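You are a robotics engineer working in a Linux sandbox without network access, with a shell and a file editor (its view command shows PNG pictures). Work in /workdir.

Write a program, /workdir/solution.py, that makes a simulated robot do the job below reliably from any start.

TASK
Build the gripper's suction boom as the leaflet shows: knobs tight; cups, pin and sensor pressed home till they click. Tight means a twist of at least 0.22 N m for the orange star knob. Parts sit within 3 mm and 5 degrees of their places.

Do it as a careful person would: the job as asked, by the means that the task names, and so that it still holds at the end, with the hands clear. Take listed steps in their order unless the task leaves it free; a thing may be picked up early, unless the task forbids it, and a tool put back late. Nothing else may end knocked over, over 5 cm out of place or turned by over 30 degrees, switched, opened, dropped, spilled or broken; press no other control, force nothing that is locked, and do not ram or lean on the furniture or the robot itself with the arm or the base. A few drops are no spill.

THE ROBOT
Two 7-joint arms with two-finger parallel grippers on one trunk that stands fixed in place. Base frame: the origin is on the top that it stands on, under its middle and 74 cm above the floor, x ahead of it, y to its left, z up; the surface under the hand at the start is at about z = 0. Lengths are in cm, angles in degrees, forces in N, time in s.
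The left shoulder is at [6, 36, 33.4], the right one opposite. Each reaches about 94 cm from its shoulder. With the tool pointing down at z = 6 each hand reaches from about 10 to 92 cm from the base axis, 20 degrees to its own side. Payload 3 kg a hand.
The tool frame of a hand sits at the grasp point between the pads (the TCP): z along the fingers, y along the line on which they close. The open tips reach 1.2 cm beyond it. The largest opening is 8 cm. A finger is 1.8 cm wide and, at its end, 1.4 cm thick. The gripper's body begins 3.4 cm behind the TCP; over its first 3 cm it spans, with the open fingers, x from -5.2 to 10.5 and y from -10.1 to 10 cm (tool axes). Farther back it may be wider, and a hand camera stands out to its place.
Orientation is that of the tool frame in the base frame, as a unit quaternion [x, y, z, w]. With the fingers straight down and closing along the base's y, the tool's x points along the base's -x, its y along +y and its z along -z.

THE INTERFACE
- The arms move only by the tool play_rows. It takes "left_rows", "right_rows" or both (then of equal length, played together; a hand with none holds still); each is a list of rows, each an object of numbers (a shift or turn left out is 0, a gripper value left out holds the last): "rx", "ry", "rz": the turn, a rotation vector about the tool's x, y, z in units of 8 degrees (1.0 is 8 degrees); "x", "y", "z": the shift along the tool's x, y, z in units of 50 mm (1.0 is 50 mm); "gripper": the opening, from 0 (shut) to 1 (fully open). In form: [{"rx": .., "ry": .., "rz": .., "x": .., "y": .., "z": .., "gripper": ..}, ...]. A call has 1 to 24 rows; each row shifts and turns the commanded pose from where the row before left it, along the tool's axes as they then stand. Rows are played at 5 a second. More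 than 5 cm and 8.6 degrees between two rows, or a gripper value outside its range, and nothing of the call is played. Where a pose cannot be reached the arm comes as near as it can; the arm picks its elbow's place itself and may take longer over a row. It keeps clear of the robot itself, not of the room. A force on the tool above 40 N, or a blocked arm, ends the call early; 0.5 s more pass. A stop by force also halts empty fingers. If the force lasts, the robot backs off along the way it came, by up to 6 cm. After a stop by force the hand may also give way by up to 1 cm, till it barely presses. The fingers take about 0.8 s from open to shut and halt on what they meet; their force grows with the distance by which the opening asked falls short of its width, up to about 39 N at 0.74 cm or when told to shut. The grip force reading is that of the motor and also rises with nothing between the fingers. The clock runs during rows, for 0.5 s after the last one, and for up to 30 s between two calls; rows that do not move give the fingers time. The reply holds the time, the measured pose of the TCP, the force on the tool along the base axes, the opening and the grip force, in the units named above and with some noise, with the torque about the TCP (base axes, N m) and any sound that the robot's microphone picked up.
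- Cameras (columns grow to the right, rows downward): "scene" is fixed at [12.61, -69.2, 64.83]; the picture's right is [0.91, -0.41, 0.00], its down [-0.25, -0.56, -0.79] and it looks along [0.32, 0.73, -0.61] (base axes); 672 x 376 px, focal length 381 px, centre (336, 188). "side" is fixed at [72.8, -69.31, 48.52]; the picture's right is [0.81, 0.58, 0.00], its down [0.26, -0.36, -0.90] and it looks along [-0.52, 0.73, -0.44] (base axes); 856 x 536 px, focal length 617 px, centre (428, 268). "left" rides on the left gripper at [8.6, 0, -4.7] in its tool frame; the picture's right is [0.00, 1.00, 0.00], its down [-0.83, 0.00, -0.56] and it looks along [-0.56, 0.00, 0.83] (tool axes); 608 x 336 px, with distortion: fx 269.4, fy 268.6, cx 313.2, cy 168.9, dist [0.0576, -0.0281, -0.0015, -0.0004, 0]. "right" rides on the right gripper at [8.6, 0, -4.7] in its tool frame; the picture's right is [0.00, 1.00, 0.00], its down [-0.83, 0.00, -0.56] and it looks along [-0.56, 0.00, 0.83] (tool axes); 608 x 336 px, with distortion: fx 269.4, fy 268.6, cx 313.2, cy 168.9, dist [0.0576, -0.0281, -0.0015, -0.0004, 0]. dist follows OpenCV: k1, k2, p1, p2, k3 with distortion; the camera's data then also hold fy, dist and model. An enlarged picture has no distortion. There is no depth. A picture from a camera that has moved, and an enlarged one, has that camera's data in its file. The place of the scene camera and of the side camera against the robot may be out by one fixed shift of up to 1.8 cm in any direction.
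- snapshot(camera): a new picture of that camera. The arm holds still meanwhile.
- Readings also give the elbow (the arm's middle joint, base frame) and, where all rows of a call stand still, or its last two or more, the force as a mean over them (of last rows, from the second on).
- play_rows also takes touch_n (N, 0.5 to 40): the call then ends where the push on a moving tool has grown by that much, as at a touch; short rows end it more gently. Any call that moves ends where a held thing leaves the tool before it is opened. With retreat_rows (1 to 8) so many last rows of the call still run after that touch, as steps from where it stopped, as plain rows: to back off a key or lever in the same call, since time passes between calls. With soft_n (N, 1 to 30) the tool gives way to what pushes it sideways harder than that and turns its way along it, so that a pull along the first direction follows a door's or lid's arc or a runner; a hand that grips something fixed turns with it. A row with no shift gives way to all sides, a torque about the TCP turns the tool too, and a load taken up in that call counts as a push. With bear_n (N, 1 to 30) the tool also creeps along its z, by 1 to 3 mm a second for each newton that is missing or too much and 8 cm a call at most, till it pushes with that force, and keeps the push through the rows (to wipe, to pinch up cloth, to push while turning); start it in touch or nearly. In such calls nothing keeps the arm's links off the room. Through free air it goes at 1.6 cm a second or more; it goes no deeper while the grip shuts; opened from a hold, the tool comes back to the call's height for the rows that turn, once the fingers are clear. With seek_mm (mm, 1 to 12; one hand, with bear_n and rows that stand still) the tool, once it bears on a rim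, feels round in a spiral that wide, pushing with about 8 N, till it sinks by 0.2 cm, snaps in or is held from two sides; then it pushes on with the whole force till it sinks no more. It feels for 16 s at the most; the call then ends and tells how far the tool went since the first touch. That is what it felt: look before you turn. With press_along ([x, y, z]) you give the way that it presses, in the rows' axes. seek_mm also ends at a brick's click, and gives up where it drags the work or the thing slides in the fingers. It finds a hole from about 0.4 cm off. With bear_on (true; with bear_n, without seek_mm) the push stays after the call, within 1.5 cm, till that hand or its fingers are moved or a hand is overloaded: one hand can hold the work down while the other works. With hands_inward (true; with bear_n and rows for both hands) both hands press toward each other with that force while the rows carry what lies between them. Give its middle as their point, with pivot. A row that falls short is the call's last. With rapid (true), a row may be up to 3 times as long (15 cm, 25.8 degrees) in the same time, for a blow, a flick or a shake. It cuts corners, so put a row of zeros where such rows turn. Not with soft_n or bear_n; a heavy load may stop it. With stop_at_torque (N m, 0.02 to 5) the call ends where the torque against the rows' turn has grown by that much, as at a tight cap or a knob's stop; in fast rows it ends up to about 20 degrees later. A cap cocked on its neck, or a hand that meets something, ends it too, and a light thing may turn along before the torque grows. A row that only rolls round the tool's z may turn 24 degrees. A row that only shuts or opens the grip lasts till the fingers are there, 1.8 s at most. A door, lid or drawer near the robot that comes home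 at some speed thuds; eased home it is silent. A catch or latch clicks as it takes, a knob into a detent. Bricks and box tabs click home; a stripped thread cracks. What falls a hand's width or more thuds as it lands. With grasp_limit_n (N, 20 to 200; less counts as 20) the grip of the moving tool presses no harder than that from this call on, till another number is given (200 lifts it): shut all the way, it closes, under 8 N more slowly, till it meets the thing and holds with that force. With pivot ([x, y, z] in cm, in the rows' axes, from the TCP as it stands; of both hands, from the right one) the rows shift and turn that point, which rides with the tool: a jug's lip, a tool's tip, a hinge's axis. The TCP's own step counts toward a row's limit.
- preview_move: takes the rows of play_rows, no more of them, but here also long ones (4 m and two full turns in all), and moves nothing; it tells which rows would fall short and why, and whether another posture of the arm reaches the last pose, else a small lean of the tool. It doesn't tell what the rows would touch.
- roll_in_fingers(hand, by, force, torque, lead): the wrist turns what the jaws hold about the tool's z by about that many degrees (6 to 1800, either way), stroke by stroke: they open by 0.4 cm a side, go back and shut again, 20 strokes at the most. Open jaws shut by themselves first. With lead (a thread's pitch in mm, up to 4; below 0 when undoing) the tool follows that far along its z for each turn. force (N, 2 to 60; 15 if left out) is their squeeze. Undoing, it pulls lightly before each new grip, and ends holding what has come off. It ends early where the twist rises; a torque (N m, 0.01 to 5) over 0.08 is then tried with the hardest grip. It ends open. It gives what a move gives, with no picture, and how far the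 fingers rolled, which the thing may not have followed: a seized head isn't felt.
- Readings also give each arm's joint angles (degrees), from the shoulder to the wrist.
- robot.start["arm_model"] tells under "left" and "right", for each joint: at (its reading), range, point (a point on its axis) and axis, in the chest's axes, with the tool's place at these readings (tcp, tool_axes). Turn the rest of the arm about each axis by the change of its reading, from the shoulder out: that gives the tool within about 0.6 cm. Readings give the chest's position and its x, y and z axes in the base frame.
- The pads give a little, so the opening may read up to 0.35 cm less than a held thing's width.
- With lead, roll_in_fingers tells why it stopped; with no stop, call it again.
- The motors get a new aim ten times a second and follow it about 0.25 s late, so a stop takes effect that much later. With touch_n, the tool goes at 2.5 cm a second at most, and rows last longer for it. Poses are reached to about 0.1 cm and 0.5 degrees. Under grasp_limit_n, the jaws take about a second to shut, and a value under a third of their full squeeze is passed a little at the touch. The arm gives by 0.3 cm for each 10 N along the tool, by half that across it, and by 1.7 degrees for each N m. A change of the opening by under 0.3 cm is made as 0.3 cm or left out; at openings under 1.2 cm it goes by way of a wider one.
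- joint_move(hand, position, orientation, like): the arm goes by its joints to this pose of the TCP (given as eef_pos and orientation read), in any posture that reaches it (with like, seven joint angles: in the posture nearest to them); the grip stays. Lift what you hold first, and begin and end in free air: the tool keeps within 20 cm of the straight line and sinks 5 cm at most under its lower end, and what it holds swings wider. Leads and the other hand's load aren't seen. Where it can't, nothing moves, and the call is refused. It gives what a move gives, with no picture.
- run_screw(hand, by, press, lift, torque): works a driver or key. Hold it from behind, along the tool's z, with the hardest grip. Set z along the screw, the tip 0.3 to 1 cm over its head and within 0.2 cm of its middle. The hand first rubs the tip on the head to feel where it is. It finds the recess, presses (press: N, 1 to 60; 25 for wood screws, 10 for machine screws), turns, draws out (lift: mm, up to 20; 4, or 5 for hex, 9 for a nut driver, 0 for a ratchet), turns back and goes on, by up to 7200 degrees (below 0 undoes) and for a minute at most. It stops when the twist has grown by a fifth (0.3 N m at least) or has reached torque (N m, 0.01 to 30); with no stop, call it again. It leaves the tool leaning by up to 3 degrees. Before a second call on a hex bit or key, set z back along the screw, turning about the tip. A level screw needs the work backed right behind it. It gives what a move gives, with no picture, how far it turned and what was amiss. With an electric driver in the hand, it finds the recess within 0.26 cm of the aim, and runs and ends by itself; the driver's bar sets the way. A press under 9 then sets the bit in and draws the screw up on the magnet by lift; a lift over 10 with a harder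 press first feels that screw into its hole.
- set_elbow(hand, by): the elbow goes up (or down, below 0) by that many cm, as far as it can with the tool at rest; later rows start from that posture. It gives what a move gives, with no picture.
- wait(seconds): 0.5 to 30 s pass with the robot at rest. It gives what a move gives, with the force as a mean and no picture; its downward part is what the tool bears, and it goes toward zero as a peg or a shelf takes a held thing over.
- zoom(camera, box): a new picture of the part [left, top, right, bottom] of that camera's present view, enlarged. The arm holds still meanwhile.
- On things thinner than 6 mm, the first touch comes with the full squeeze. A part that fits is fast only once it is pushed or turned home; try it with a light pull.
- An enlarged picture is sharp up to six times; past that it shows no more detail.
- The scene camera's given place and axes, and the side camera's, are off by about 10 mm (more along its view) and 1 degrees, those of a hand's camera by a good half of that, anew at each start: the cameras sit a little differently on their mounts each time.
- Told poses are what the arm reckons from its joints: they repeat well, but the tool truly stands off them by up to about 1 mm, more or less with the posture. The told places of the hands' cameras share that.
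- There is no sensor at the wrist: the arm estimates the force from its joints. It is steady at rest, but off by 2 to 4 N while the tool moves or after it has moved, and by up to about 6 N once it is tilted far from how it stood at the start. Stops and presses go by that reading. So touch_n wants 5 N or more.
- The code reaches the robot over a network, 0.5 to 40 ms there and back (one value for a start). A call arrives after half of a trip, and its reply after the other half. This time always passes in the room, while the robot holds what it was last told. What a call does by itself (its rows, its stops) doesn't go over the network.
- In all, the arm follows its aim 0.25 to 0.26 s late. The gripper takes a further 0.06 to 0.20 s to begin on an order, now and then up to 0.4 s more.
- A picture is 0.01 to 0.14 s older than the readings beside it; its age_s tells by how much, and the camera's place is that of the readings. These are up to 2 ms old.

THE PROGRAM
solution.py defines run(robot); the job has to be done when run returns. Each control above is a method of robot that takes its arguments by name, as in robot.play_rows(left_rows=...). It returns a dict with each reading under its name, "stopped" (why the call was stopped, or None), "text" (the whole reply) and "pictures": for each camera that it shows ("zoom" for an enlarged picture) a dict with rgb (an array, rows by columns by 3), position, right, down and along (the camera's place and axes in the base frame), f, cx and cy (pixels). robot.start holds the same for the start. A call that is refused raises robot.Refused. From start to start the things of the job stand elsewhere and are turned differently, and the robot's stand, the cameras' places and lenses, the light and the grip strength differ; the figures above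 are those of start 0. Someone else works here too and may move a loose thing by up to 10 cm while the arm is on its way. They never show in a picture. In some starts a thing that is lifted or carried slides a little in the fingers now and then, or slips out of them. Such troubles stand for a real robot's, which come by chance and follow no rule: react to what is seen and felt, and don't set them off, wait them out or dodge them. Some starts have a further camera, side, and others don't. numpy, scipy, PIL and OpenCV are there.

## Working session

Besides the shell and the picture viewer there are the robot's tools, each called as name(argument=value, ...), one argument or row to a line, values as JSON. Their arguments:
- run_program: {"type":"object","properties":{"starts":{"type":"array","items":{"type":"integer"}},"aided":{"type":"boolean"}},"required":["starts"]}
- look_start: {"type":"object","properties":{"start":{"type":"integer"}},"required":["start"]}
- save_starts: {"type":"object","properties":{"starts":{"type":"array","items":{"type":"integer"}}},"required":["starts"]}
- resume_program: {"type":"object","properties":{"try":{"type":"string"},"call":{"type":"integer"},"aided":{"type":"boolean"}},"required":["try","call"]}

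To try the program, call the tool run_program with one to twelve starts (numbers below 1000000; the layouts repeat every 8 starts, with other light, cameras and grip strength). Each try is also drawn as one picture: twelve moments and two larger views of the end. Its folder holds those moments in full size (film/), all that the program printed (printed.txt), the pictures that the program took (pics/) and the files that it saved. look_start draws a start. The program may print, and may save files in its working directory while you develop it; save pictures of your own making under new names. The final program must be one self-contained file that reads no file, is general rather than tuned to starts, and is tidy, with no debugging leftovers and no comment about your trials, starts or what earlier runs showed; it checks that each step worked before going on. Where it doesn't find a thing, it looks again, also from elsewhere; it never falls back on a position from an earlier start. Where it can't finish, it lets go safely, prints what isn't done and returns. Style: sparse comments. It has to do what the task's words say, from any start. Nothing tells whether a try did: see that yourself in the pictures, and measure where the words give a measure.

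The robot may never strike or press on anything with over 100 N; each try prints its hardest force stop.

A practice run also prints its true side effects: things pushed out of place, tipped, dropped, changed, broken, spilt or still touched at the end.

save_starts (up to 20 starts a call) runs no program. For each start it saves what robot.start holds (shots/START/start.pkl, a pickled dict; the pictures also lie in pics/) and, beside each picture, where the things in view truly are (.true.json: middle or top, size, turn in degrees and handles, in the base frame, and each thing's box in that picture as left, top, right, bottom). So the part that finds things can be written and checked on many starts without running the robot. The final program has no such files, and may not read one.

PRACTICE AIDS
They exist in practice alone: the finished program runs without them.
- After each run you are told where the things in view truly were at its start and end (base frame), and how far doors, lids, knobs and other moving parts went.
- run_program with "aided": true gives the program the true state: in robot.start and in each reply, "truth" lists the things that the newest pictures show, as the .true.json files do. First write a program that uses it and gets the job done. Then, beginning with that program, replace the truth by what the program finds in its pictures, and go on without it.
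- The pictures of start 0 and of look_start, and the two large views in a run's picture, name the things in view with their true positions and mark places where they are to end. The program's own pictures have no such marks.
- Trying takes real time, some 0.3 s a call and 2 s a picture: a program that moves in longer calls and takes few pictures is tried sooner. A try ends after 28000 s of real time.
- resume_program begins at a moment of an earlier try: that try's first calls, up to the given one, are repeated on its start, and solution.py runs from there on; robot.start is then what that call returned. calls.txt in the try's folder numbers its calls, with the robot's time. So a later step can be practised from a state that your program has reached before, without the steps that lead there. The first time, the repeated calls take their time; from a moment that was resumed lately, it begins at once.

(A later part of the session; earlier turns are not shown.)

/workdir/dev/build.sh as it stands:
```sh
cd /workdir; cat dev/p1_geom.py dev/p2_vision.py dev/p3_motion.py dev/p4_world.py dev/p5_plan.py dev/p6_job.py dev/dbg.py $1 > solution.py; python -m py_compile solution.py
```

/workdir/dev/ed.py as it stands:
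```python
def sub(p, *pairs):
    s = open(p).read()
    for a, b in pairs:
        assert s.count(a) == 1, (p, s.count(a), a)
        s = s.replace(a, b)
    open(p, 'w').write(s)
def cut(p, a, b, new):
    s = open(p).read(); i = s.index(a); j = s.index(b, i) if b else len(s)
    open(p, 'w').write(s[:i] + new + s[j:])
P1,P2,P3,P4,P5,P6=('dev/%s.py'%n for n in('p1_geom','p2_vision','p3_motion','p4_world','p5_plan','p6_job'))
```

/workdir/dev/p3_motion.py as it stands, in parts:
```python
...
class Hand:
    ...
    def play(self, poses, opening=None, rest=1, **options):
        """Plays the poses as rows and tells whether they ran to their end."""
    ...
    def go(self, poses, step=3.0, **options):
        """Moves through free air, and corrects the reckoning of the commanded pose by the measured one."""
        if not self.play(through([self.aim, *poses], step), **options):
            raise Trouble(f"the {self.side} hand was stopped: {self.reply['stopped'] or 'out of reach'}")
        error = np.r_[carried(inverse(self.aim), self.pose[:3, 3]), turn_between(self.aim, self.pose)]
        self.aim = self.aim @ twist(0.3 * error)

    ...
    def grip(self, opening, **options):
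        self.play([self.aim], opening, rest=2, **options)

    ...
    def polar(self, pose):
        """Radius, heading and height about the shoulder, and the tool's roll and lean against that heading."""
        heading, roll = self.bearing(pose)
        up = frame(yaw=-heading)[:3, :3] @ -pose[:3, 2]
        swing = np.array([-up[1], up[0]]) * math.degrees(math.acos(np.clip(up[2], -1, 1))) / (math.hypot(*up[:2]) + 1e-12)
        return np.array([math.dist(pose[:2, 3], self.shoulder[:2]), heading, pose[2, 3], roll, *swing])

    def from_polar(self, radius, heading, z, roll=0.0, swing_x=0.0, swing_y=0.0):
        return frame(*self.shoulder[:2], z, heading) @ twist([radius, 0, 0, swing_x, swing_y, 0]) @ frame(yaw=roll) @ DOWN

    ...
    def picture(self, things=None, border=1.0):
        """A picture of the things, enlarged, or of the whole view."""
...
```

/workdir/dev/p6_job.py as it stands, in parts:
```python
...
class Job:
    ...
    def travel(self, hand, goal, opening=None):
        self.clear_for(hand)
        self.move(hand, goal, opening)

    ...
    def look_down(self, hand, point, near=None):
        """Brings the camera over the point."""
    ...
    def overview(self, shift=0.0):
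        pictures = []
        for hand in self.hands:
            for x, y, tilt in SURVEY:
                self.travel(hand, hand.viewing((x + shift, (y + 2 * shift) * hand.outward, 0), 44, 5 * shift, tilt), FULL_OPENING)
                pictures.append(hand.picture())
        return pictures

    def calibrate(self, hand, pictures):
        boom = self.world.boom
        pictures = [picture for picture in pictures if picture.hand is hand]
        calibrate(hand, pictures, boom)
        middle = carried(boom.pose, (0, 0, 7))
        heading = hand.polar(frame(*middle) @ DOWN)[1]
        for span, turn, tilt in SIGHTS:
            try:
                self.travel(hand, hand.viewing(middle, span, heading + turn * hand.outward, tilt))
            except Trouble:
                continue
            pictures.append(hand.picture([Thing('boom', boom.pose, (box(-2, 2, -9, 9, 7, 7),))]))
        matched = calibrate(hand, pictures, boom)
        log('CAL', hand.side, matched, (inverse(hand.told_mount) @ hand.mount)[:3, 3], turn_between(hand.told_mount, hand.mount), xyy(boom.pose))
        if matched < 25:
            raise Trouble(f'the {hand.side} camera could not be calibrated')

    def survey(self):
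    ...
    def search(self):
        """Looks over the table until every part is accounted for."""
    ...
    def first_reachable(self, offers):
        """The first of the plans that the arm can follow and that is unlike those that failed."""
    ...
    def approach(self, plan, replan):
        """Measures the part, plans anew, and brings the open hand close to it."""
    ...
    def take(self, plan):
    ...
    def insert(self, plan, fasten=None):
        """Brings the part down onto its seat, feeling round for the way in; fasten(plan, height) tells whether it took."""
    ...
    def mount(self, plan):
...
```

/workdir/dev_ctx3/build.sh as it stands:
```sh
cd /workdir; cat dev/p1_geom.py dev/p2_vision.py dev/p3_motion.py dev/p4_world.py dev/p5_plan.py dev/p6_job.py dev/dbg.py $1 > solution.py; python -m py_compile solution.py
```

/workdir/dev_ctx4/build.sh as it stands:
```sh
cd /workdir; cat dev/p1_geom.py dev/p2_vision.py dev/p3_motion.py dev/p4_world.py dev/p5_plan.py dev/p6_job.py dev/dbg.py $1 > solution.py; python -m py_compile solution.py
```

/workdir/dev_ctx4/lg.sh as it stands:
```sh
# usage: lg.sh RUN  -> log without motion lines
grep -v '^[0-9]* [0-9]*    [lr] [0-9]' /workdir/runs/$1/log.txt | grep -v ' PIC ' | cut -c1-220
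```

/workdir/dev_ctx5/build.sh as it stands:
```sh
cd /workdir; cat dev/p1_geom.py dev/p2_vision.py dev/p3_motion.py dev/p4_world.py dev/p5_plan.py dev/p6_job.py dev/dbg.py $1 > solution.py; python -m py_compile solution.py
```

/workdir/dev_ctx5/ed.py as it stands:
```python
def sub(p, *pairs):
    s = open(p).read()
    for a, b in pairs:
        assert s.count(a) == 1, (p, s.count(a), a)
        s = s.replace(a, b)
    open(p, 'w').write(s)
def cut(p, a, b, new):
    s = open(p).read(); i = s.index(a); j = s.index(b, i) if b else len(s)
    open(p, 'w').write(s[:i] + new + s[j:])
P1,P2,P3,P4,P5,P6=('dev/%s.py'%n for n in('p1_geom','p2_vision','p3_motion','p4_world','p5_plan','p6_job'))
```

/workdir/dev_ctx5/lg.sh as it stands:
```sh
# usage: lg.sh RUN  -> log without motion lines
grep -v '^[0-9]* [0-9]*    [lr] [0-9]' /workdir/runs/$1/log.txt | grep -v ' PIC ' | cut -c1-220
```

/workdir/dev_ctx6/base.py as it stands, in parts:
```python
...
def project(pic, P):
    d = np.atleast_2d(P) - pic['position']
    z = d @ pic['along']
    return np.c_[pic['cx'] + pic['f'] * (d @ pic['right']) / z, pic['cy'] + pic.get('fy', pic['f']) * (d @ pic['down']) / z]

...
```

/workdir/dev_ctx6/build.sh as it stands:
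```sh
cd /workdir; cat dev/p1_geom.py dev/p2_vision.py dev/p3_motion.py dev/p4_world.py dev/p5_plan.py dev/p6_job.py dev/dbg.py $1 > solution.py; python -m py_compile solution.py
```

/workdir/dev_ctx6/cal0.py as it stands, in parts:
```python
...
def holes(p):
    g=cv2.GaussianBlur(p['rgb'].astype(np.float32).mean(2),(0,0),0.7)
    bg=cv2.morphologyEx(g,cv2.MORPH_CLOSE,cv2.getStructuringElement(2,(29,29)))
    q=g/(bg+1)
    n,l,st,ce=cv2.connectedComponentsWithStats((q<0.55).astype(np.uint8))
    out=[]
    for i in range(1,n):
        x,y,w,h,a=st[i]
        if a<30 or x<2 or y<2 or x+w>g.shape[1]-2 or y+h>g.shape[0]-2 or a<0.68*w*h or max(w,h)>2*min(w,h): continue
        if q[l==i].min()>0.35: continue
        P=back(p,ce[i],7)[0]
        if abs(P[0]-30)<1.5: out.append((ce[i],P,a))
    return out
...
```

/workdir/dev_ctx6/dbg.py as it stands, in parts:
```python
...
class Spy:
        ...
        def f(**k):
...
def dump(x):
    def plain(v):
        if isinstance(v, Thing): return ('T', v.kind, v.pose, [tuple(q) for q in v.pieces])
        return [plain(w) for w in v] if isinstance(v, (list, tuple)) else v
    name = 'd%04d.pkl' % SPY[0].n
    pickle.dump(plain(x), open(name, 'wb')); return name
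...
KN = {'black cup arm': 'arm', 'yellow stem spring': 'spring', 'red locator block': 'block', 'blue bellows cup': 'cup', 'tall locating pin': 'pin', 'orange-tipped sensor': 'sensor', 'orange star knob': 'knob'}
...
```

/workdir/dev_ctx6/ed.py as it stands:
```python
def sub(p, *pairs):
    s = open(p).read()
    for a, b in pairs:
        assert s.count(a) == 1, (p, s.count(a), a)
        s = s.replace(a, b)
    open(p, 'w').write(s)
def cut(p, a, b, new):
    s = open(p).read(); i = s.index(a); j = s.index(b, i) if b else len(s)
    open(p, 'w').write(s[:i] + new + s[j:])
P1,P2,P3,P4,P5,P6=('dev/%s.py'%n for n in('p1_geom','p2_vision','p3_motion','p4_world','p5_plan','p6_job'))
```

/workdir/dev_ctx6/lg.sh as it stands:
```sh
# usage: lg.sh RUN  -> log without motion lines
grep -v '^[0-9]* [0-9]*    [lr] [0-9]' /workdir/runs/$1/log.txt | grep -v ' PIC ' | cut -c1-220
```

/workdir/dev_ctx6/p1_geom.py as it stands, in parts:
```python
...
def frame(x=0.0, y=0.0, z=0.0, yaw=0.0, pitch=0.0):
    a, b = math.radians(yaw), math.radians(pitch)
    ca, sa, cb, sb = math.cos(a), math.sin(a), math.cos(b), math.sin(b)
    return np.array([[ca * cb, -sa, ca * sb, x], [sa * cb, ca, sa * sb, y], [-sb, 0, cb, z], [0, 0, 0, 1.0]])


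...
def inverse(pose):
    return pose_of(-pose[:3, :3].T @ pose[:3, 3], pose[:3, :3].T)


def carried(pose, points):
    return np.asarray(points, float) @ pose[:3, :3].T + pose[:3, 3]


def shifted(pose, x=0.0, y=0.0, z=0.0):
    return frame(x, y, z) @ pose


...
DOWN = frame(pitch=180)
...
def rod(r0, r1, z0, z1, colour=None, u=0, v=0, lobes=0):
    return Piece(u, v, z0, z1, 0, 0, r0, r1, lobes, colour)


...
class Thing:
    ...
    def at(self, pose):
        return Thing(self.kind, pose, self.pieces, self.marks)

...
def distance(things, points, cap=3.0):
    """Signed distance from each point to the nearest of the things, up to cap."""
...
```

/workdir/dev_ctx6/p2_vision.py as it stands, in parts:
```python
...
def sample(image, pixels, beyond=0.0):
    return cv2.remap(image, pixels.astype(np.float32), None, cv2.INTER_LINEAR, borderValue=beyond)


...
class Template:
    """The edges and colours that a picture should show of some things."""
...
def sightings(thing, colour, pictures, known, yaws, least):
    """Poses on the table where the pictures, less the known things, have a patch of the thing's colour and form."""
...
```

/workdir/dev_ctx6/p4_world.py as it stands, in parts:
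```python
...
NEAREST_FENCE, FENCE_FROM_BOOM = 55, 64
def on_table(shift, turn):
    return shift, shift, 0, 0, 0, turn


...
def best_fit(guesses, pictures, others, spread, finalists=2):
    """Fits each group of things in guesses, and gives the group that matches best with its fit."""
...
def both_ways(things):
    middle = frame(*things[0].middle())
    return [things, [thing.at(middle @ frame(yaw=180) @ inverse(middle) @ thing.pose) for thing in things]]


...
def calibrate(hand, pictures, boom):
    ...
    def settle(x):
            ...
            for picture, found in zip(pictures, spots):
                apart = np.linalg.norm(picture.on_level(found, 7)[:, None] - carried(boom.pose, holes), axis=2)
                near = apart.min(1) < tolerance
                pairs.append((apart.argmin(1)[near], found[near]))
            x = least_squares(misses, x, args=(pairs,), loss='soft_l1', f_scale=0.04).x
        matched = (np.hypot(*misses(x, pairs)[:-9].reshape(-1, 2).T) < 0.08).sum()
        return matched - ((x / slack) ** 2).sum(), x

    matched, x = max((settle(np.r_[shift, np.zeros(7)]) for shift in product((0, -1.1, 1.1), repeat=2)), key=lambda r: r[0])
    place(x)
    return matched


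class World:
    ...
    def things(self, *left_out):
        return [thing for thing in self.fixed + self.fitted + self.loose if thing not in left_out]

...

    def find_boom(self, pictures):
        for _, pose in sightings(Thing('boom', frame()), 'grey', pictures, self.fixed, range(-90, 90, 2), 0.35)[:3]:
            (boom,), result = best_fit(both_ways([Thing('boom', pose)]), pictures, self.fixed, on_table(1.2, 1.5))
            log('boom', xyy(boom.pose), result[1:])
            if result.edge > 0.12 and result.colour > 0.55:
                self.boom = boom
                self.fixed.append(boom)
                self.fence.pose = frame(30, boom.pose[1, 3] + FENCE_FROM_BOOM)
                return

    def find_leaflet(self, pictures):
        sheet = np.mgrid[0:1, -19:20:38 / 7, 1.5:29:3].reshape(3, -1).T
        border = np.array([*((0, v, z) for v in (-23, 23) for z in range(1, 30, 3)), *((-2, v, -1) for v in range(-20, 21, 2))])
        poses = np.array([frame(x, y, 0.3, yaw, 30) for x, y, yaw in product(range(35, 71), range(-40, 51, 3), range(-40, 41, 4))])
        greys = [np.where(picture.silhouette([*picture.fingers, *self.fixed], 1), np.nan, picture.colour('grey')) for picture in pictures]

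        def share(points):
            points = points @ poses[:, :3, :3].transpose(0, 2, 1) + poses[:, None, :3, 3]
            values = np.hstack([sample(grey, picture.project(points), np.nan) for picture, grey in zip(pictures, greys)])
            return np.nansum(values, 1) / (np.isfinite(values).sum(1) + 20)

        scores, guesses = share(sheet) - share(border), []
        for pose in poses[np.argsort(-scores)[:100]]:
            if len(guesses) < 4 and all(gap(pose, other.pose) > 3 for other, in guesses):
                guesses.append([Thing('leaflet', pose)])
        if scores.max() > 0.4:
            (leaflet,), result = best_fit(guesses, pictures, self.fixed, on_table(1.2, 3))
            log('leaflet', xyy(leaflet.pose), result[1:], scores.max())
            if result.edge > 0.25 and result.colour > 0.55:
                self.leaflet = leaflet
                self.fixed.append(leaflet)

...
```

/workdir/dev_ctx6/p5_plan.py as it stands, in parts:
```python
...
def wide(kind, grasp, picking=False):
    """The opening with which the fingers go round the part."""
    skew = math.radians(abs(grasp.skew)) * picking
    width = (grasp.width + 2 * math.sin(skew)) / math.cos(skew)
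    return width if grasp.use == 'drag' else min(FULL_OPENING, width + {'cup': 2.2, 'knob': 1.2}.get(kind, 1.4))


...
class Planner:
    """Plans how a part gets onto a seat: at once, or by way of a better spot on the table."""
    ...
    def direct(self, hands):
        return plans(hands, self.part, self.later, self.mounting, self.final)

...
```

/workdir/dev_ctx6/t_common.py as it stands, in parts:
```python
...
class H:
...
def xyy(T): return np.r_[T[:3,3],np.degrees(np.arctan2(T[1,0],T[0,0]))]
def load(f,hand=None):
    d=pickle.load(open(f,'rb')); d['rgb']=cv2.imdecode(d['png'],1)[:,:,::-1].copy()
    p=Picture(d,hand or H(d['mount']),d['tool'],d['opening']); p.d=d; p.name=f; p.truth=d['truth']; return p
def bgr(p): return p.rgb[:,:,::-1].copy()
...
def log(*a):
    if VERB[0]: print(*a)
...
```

View /workdir/tmp/a.png

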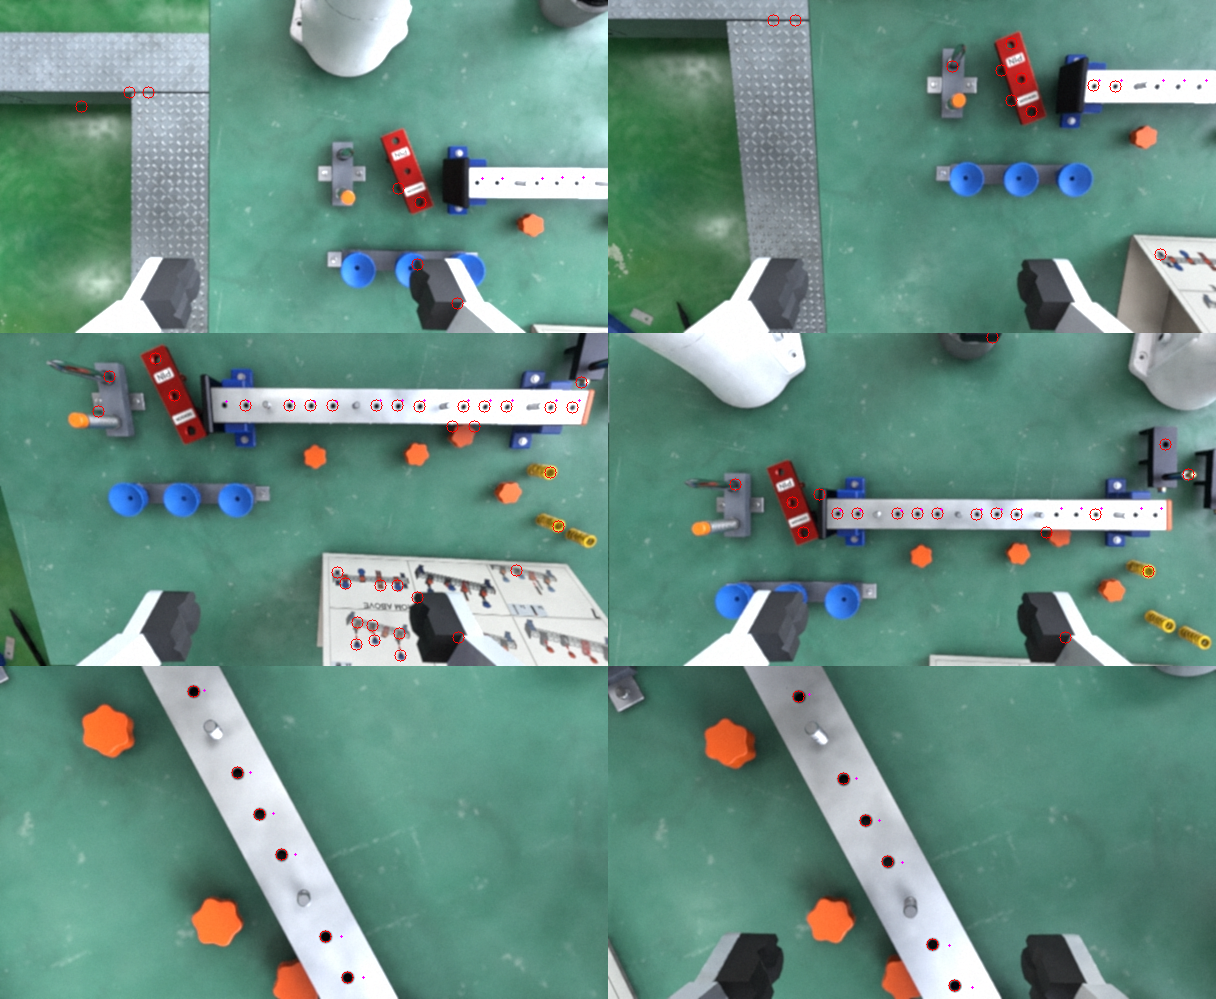

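```bash
cd /workdir; export OMP_NUM_THREADS=1 OPENBLAS_NUM_THREADS=1; python - <<'E'
exec(open('dev/ed.py').read())
sub(P4,("""    matched, x = max((settle(np.r_[shift, np.zeros(7)]) for shift in product((0, -1.1, 1.1), repeat=2)), key=lambda r: r[0])
""","""    starts = [np.insert(np.zeros(7), k, shift) for k in (0, 6) for shift in product((0, -1.1, 1.1), repeat=2)]
    matched, x = max(map(settle, starts), key=lambda result: result[0])
"""),
("""            (boom,), result = best_fit(both_ways([Thing('boom', pose)]), pictures, self.fixed, on_table(1.2, 1.5))
            log('boom', xyy(boom.pose), result[1:])
""","""            (boom,), = max(both_ways([Thing('boom', pose)]), key=lambda group: self.capped(*group, pictures)),
            (boom,), result = best_fit([[boom]], pictures, self.fixed, on_table(1.2, 1.5))
            log('boom', xyy(boom.pose), result[1:])
"""))
sub(P6,("""        calibrate(hand, pictures, boom)
        middle""","""        middle"""))
cut(P4,"    def find_boom","    def find_leaflet",'''    def find_boom(self, pictures):
        def capped(boom):
            """How well the ends' colours bear out this way round."""
            return sum(sample(picture.colour(colour), picture.project(points)[None]).mean() for picture in pictures
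                       for colour, points in Template(picture, [boom], self.fixed).colours if colour in ('orange', 'black'))

        for _, pose in sightings(Thing('boom', frame()), 'grey', pictures, self.fixed, range(-90, 90, 2), 0.35)[:3]:
            found = [best_fit([group], pictures, self.fixed, on_table(1.2, 1.5)) for group in both_ways([Thing('boom', pose)])]
            (boom,), result = max(found, key=lambda item: capped(*item[0]))
            log('boom', xyy(boom.pose), result[1:], [capped(*f[0]) for f in found])
            if result.edge > 0.12 and result.colour > 0.55:
                self.boom = boom
                self.fixed.append(boom)
                self.fence.pose = frame(30, boom.pose[1, 3] + FENCE_FROM_BOOM)
                return

''')
E
cat > dev/t15.py <<'E'
exec(open('dev/t_common.py').read())
import re
class Hd:
    def __init__(s,y): s.shoulder=[6,y,33]; s.pose=frame()
for d in sorted(sum((glob.glob(f'runs/{r}*') for r in sys.argv[1:]),[])):
    L=open(d+'/log.txt').read(); cal=re.findall(r'^(\d+) \d+ CAL (.*)$',L,re.M)
    if not cal: continue
    fs=[f for f in sorted(glob.glob(d+'/p0*.pkl')) if int(f[-8:-4])<=int(cal[-1][0])]; pics=[load(f) for f in fs]
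    hands={}
    for p in pics:
        h=hands.setdefault(p.d['side'],H(p.d['told'])); h.told_mount=p.d['told']; p.hand=h
    W=World([Hd(36),Hd(-36)]); print(d[5:],end=' '); W.find_boom(pics[:8])
    for side,c in zip(('right','left'),cal):
        t=time.process_time(); m=calibrate(hands[side],[p for p in pics if p.d['side']==side],W.boom); print('    %.0f'%m,xyy(W.boom.pose),'%.1fs'%(time.process_time()-t),'was',c[1][:10],c[1][-40:])
E
python dev/t15.py 030_start1 > tmp/o1.txt 2>&1 & python dev/t15.py 030_start2 030_start3 030_start5 > tmp/o2.txt 2>&1; wait; cat tmp/o1.txt tmp/o2.txt | sed 's/np.float32//g' | cut -c1-170
```

```text
030_start14 boom [29.393 -7.    -0.     0.278] (0.19175904601633637, 0.7351461500599645, 1120.5600000000002) [(6.4308963), (1.2285187)]
    84 [30.005 -7.003 -0.    -0.011] 1.7s was right 84.4 9  0.31] [30.01 -7.   -0.   -0.01  0.  ]
    69 [29.994 -6.989 -0.     0.032] 1.4s was left 68.76 7 -0.28] [29.99 -6.99 -0.    0.03  0.  ]
030_start15 boom [29.432  3.328  0.     0.379] (0.30412343576059725, 0.7909863352954031, 1122.2400000000002) [(7.1579), (0.8103745)]
    50 [29.989  3.018  0.     0.142] 1.3s was right 0.0  . 0. 0.] [27.18  2.83  0.    0.12  0.  ]
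030_start16 boom [30.031  2.904  0.     0.02 ] (0.3344874905053923, 0.7566827109685522, 1214.64) [(7.2796884), (2.8392856)]
    71 [29.982  2.973  0.    -0.055] 1.6s was right 71.3 8  0.3 ] [29.98  2.97  0.   -0.06  0.  ]
    80 [29.954  3.002  0.     0.015] 1.2s was left 79.59 35 0.07] [29.95  3.    0.    0.02  0.  ]
030_start17 boom [24.578 17.457  0.     0.28 ] (0.40427213888128344, 0.8583120138232321, 1135.1200000000001) [(7.1315384), (1.6961288)]
    56 [25.012 18.044  0.     0.051] 1.6s was right 55.9 4  0.25] [25.01 18.04  0.    0.05  0.  ]
    88 [25.002 17.992  0.     0.037] 1.5s was left 87.58 1  0.32] [25.   17.99  0.    0.04  0.  ]
030_start18 boom [30.269  2.68   0.    -0.233] (0.3674615710059474, 0.8253302176793417, 1223.0400000000002) [(7.7920494), (1.5878417)]
    73 [30.031  3.009  0.    -0.047] 1.9s was right 72.9 4 -0.44] [30.03  3.01  0.   -0.05  0.  ]
    81 [29.974  2.966  0.    -0.083] 1.5s was left 80.75 7 -0.19] [29.97  2.97  0.   -0.08  0.  ]
030_start19 boom [29.988 12.445  0.     0.342] (0.3898817036796167, 0.7891886390185768, 1162.5600000000002) [(5.6942363), (1.5024683)]
    62 [30.053 12.935  0.    -0.149] 2.0s was right 62.4 3  0.11] [30.05 12.93  0.   -0.15  0.  ]
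    77 [30.027 12.984  0.    -0.026] 1.5s was left 76.49 2  0.49] [30.03 12.98  0.   -0.03  0.  ]
030_start20 boom [30.139  8.299  0.     0.297] (0.2641994600347599, 0.7404621803115111, 1210.16) [(5.618784), (1.0219356)]
    66 [29.981  7.996  0.    -0.018] 1.7s was right 64.5 4  0.3 ] [29.98  8.    0.   -0.02  0.  ]
    81 [29.967  8.024  0.     0.06 ] 1.6s was left 81.14 8  0.13] [29.97  8.02  0.    0.06  0.  ]
030_start21 boom [29.043 -7.081  0.     0.055] (0.30230032408249413, 0.7249538717920347, 1116.64) [(6.772633), (1.3693866)]
    84 [29.998 -6.999  0.     0.029] 1.4s was right 84.2 5  0.02] [30.   -7.    0.    0.03  0.  ]
    69 [29.974 -7.016  0.    -0.013] 1.5s was left 68.64 8 -0.22] [29.97 -7.02  0.   -0.01  0.  ]
030_start22 boom [29.999 -7.633  0.     0.147] (0.26200586072911985, 0.7658023891007906, 1216.88) [(5.4145355), (0.8937992)]
    81 [29.996 -6.994  0.     0.009] 1.9s was right 81.7 3 -0.19] [30.   -6.99  0.    0.01  0.  ]
    69 [29.972 -7.072  0.    -0.042] 1.5s was left 69.35 3  0.3 ] [29.97 -7.07  0.   -0.04  0.  ]
030_start25 boom [25.077 18.455  0.     0.053] (0.2524833023129189, 0.8326952638293259, 1155.2800000000002) [(6.1566114), (0.83274305)]
    52 [25.003 17.963  0.    -0.022] 1.5s was right 52.4 7  0.21] [25.   17.96  0.   -0.02  0.  ]
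    86 [24.997 17.965  0.    -0.048] 1.6s was left 86.15 07 0.18] [25.   17.96  0.   -0.04  0.  ]
030_start3 boom [29.635 12.811  0.     0.171] (0.25880101330385985, 0.7106255726935047, 1149.68) [(4.6093516), (1.9366843)]
    63 [29.985 13.048  0.     0.01 ] 1.6s was right 62.5   29.98   13.05    0.   -179.99    0.  ]
    84 [29.987 13.005  0.     0.026] 2.0s was left 84.01   29.99   13.      0.   -179.97    0.  ]
030_start5 boom [29.916 -7.444  0.     0.064] (0.3830019187038116, 0.8502959438340659, 1216.3200000000002) [(6.4200134), (1.5266175)]
    74 [29.999 -7.046  0.    -0.077] 1.4s was right 74.1 8  0.06] [30.   -7.05  0.   -0.08  0.  ]
    72 [30.008 -7.032  0.    -0.007] 1.4s was left 71.75 2  0.16] [30.01 -7.03  0.   -0.01  0.  ]
```

```bash
cd /workdir; cat > dev/x7.py <<'E'

def _build(self):
    self.survey(); W = self.world
    rng = np.random.default_rng(int(abs(self.hands[0].told_mount[0, 3] + self.hands[0].mount[0, 3]) * 1e4))
    order = ['cup', 'sensor', 'pin', 'cup', 'cup', 'block', 'knob', 'knob', 'knob', 'knob', 'spring', 'arm', 'arm', 'arm', 'spring']
    for kind in order:
        try:
            parts = [t for t in W.loose if t.kind == kind]; seat = W.boom.pose @ frame(0, 0, 16)
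            plan = self.first_reachable(heapq.merge(*(islice(Planner(self.hands, W, p, seat).direct(self.hands), 10) for p in parts), key=lambda p: p.cost))
            plan = self.approach(plan, lambda: Planner(self.hands, W, plan.part, seat).direct([plan.hand]))
            hand = plan.hand; self.take(plan)
            grid = carried(W.boom.pose, np.mgrid[-16:21:2, -36:41:2, 0:1].reshape(3, -1).T)
            free = distance(W.things(), grid[:, None] + np.outer((1, 4, 7, 10), (0, 0, 1)), 14.0).min(1)
            for k in np.argsort(-np.minimum(free, 8) + np.linalg.norm(grid - hand.aim[:3, 3], axis=1) / 15)[:40:4]:
                tilt = rng.uniform(30, 50); h = rng.uniform(3, 8)
                tool = hand.from_polar(*hand.polar(frame(*grid[k]) @ DOWN)[:2], 0, rng.uniform(-60, 60)) @ frame(pitch=tilt)
                pose = tool @ inverse(hand.aim) @ hand.load.pose
                tool = shifted(tool, z=h - hand.load.at(pose).points()[:, 2].min())
                try:
                    self.travel(hand, tool); break
                except Trouble as e: log('x', e)
            hand.grip(wide(kind, plan.grasp)); hand.load = None; hand.play([hand.aim], rest=10)
            hand.go([shifted(hand.aim, z=5)], opening=8)
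        except Trouble as e:
            log('TROUBLE', e)
            for h in self.hands: h.load = None
            continue
        self.look_down(hand, np.r_[hand.aim[:2, 3], 8]); p = hand.picture()
        for t in p.truth:
            if KN.get(t['name']) == kind and distance([x for x in W.things() if x.kind in (kind, 'junk')], np.array(t['centre'], float), 9.) > 0.8 and t['centre'][2] > -1:
                for near in (None, 1):
                    try:
                        self.look_down(hand, t['centre'], near and hand.aim @ frame(yaw=120)); q = hand.picture([Thing('', frame(*t['centre']), (rod(5, 5, 0, 0.1),))]); log('FALLEN', q.name, 'h %.1f' % h, t)
                    except Trouble: pass
                W.fixed.append(Thing('junk', frame(*t['centre'][:2]), (rod(max(t['size']) / 2, max(t['size']) / 2, 0, round(t['foot_top_z'][1])),)))
    log('OVERVIEW'); self.overview(0)
Job.build = _build
E
sh dev/build.sh dev/x7.py
```

```text
(no output)
```

run_program(
  starts=[2,11,12,23],
  aided=true,
)

```text
start 2: the program ran to its end; ended at 699 s after 724 calls; force stops 0; side effects: none; picture: runs/032_start2/film.png
truly, at the start (base frame, cm): black cup arm middle [29.2, 33.1, 3.7], turned -96.0 degrees; yellow stem spring middle [50.0, 24.2, 1.7], turned -117.0 degrees; black cup arm middle [24.5, 40.8, 3.7], turned -93.0 degrees; yellow stem spring middle [48.3, 33.0, 1.7], turned -63.0 degrees; black cup arm middle [34.3, 49.0, 3.7], turned -103.0 degrees; yellow stem spring middle [47.5, 42.1, 1.7], turned -62.0 degrees; red locator block middle [28.7, -28.5, 1.5], turned -85.0 degrees; blue bellows cup middle [43.0, -19.0, 2.9], turned -90.0 degrees; blue bellows cup middle [43.0, -27.0, 2.9], turned -90.0 degrees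; blue bellows cup middle [43.0, -35.0, 2.9], turned -90.0 degrees; tall locating pin middle [26.0, -37.0, 5.6], turned -90.0 degrees; orange-tipped sensor middle [32.0, -37.0, 4.6], turned -90.0 degrees; orange star knob middle [36.7, 9.4, 1.2], turned -123.0 degrees; orange star knob middle [44.0, 12.4, 1.2], turned -106.0 degrees; orange star knob middle [38.8, 0.6, 1.2], turned -110.0 degrees; orange star knob middle [36.6, -7.3, 1.2], turned -126.0 degrees
truly, at the end (base frame, cm): black cup arm middle [28.8, 32.9, 3.7], turned -139.0 degrees; yellow stem spring middle [50.0, 24.2, 1.7], turned -117.0 degrees; black cup arm middle [39.9, 27.3, 3.7], turned -7.0 degrees; yellow stem spring middle [52.1, 30.7, 1.0], turned -116.0 degrees; black cup arm middle [33.4, 42.4, 1.8], turned -104.0 degrees; yellow stem spring middle [50.8, 42.3, 1.0], turned -103.0 degrees; red locator block middle [34.4, -23.9, 1.5], turned -50.0 degrees; blue bellows cup middle [19.8, 11.3, 1.9], turned 4.0 degrees; blue bellows cup middle [53.8, -34.8, 1.9], turned -119.0 degrees; blue bellows cup middle [13.4, -19.0, 1.9], turned -105.0 degrees; tall locating pin middle [14.1, -1.1, 0.9], turned -175.0 degrees; orange-tipped sensor middle [23.6, -8.8, 1.0], turned -85.0 degrees; orange star knob middle [46.2, 11.5, 1.2], turned 163.0 degrees; orange star knob middle [46.0, 15.2, 1.2], turned 160.0 degrees; orange star knob middle [41.2, 0.0, 1.4], turned 77.0 degrees; orange star knob middle [43.3, -12.6, 1.2], turned -126.0 degrees
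done

start 11: the program ran to its end; ended at 589 s after 514 calls; force stops 0; side effects: none; picture: runs/032_start11/film.png
truly, at the start (base frame, cm): black cup arm middle [30.4, 40.5, 3.7], turned -93.0 degrees; yellow stem spring middle [46.1, 37.7, 1.7], turned -50.0 degrees; black cup arm middle [25.5, 50.2, 3.7], turned -94.0 degrees; yellow stem spring middle [34.1, 46.9, 1.7], turned -63.0 degrees; black cup arm middle [31.4, 58.1, 3.7], turned -64.0 degrees; yellow stem spring middle [40.6, 54.6, 1.7], turned -107.0 degrees; red locator block middle [15.3, -15.1, 1.5], turned -105.0 degrees; blue bellows cup middle [43.0, -9.0, 2.9], turned -90.0 degrees; blue bellows cup middle [43.0, -17.0, 2.9], turned -90.0 degrees; blue bellows cup middle [43.0, -25.0, 2.9], turned -90.0 degrees; tall locating pin middle [26.0, -27.0, 5.6], turned -90.0 degrees; orange-tipped sensor middle [32.0, -27.0, 4.6], turned -90.0 degrees; orange star knob middle [35.3, 24.3, 1.2], turned -90.0 degrees; orange star knob middle [42.5, 26.4, 1.2], turned -52.0 degrees; orange star knob middle [45.8, 20.2, 1.2], turned -69.0 degrees; orange star knob middle [46.4, 10.3, 1.2], turned -108.0 degrees
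truly, at the end (base frame, cm): 
done

start 12: the program ran to its end; ended at 683 s after 559 calls; force stops 0; side effects: none; picture: runs/032_start12/film.png
truly, at the start (base frame, cm): black cup arm middle [25.9, 38.2, 3.7], turned -96.0 degrees; yellow stem spring middle [42.8, 29.1, 1.7], turned -74.0 degrees; black cup arm middle [29.2, 44.0, 3.7], turned -90.0 degrees; yellow stem spring middle [35.6, 35.2, 1.7], turned -80.0 degrees; black cup arm middle [19.2, 49.9, 3.7], turned -97.0 degrees; yellow stem spring middle [40.9, 38.5, 1.7], turned -127.0 degrees; red locator block middle [26.1, -22.2, 1.5], turned -111.0 degrees; blue bellows cup middle [43.0, -14.0, 2.9], turned -90.0 degrees; blue bellows cup middle [43.0, -22.0, 2.9], turned -90.0 degrees; blue bellows cup middle [43.0, -30.0, 2.9], turned -90.0 degrees; tall locating pin middle [26.0, -32.0, 5.6], turned -90.0 degrees; orange-tipped sensor middle [32.0, -32.0, 4.6], turned -90.0 degrees; orange star knob middle [38.1, 16.6, 1.2], turned -110.0 degrees; orange star knob middle [38.8, 5.2, 1.2], turned -73.0 degrees; orange star knob middle [41.2, 22.8, 1.2], turned -118.0 degrees; orange star knob middle [33.9, -1.9, 1.2], turned -117.0 degrees
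truly, at the end (base frame, cm): black cup arm middle [25.8, 37.6, 3.7], turned -103.0 degrees; yellow stem spring middle [51.3, 43.7, 1.0], turned -37.0 degrees; black cup arm middle [29.2, 44.0, 1.8], turned 11.0 degrees; yellow stem spring middle [35.6, 35.2, 1.7], turned -80.0 degrees; black cup arm middle [37.0, 49.2, 3.7], turned -76.0 degrees; yellow stem spring middle [44.6, 38.4, 1.0], turned -56.0 degrees; red locator block middle [17.9, -26.3, 1.5], turned -113.0 degrees; blue bellows cup middle [53.5, -11.6, 1.9], turned 26.0 degrees; blue bellows cup middle [47.4, 1.7, 2.1], turned -155.0 degrees; blue bellows cup middle [11.9, -10.9, 1.9], turned -83.0 degrees; tall locating pin middle [16.1, 12.1, 0.9], turned -10.0 degrees; orange-tipped sensor middle [21.0, 0.7, 1.0], turned -7.0 degrees; orange star knob middle [38.1, 16.6, 1.2], turned -110.0 degrees; orange star knob middle [40.1, 13.7, 1.2], turned 155.0 degrees; orange star knob middle [42.5, 17.8, 1.4], turned -130.0 degrees; orange star knob middle [33.9, -1.9, 1.2], turned -117.0 degrees
done

start 23: the program ran to its end; ended at 814 s after 1943 calls; force stops 1, the hardest at 40 N; side effects: none; picture: runs/032_start23/film.png
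truly, at the start (base frame, cm): black cup arm middle [21.7, 30.0, 3.7], turned -91.0 degrees; yellow stem spring middle [38.8, 27.3, 1.7], turned -87.0 degrees; black cup arm middle [25.1, 39.1, 3.7], turned -93.0 degrees; yellow stem spring middle [49.7, 36.0, 1.7], turned -117.0 degrees; black cup arm middle [31.6, 46.8, 3.7], turned -64.0 degrees; yellow stem spring middle [47.1, 30.5, 1.7], turned -76.0 degrees; red locator block middle [28.5, -27.2, 1.5], turned -68.0 degrees; blue bellows cup middle [43.0, -19.0, 2.9], turned -90.0 degrees; blue bellows cup middle [43.0, -27.0, 2.9], turned -90.0 degrees; blue bellows cup middle [43.0, -35.0, 2.9], turned -90.0 degrees; tall locating pin middle [26.0, -37.0, 5.6], turned -90.0 degrees; orange-tipped sensor middle [32.0, -37.0, 4.6], turned -90.0 degrees; orange star knob middle [42.2, 22.7, 1.2], turned -82.0 degrees; orange star knob middle [33.6, 14.2, 1.2], turned -71.0 degrees; orange star knob middle [36.4, 7.8, 1.2], turned -97.0 degrees; orange star knob middle [36.8, -7.4, 1.2], turned -116.0 degrees
truly, at the end (base frame, cm): black cup arm middle [21.7, 30.0, 3.7], turned -91.0 degrees; yellow stem spring middle [38.8, 27.3, 1.7], turned -87.0 degrees; black cup arm middle [25.1, 39.1, 3.7], turned -93.0 degrees; yellow stem spring middle [58.4, 38.6, 1.0], turned -103.0 degrees; black cup arm middle [33.0, 34.2, 3.7], turned -50.0 degrees; yellow stem spring middle [52.2, 33.2, 1.0], turned 108.0 degrees; red locator block middle [22.9, -27.5, 1.8], turned 30.0 degrees; blue bellows cup middle [45.6, 13.1, 2.1], turned -65.0 degrees; blue bellows cup middle [21.2, 8.4, 2.1], turned -101.0 degrees; blue bellows cup middle [17.0, -19.1, 2.1], turned -65.0 degrees; tall locating pin middle [43.8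, -1.7, 0.9], turned 165.0 degrees; orange-tipped sensor middle [19.5, -3.1, 1.0], turned 7.0 degrees; orange star knob middle [43.4, 15.9, 1.6], turned -162.0 degrees; orange star knob middle [33.6, 14.2, 1.2], turned -71.0 degrees; orange star knob middle [20.7, 23.3, 1.2], turned -137.0 degrees; orange star knob middle [16.4, 11.7, 1.2], turned 53.0 degrees
done
```

```bash
cd /workdir; export OMP_NUM_THREADS=1 OPENBLAS_NUM_THREADS=1; cat > dev/t16.py <<'E'
exec(open('dev/t_common.py').read())
import re,ast
F=[]
for d in sorted(glob.glob('runs/032_*')):
    for l in open(d+'/log.txt'):
        m=re.search(r"FALLEN (p\d+) h (\S+) (\{.*\})",l)
        if m: t=ast.literal_eval(m[3]); F.append((d+'/'+m[1]+'.pkl',KN[t['name']],float(m[2]),t))
pickle.dump(F,open('tmp/fallen.pkl','wb'))
from collections import Counter
print(len(F)); print(sorted(Counter((k,t['tilt'],t['centre'][2]) for f,k,h,t in F).items()))
seen=Counter(); ims=[]
for f,k,h,t in F:
    key=(k,round(t['tilt']/12)); seen[key]+=1
    if t['tilt']>8 and (seen[key] in((1,3,5,7) if k in('pin',) else (1,3) if k in('sensor','cup') else (1,))):
        im=cv2.resize(bgr(load(f)),(400,221),interpolation=cv2.INTER_AREA); cv2.putText(im,'%s %d'%(k,t['tilt']),(5,18),0,.6,(0,255,255),2); ims.append(im)
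while len(ims)%3: ims.append(ims[0]*0)
cv2.imwrite('tmp/a.png',np.vstack([np.hstack(ims[k:k+3]) for k in range(0,len(ims),3)]))
E
python dev/t16.py; for s in 2 11 12 23; do sh dev/lg.sh 032_start$s | grep "TROUBLE\|Error" | cut -c1-140; done; grep -h "force on the tool\|blocked\|leant" runs/032_start23/log.txt | cut -c1-260 | head
```

```text
74
[(('arm', 0, 3.7), 6), (('arm', 90, 1.8), 4), (('block', 0, 1.5), 4), (('block', 90, 1.8), 2), (('cup', 0, 2.1), 8), (('cup', 66, 1.9), 10), (('knob', 0, 1.2), 2), (('knob', 58, 1.4), 2), (('knob', 90, 1.6), 2), (('knob', 180, 1.2), 10), (('pin', 93, 0.9), 6), (('sensor', 93, 1.0), 6), (('spring', 90, 1.0), 12)]
559 513 TROUBLE the knob has been moved
630 601 TROUBLE no hand can get at the part
343 409 TROUBLE the knob was not gripped
360 434 TROUBLE the knob was not gripped
436 513 TROUBLE something has been moved
385 470 TROUBLE the knob was not gripped
394 487 TROUBLE something has been moved
399 490 TROUBLE the knob is not where it was
497 612 TROUBLE no hand can get at the part
1248 552 TROUBLE something has been moved
1880 746 TROUBLE no hand can get at the part
1880 746 TROUBLE no hand can get at the part
394 470    l 14  [22.19, -26.91, 6.47] yaw -26 lean 43 F [-1.9, 2.4, 2.6] Tz 0.33 op 3.58 32.0 E [13  5 41] sw -23 stopped in row 14 (left hand): the force on the tool passed its limit at 40 N (the readings are from after the stop) 
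394 470 x the left hand was stopped: stopped in row 14 (left hand): the force on the tool passed its limit at 40 N (the readings are from after the stop); the commanded pose is now the measured one
```

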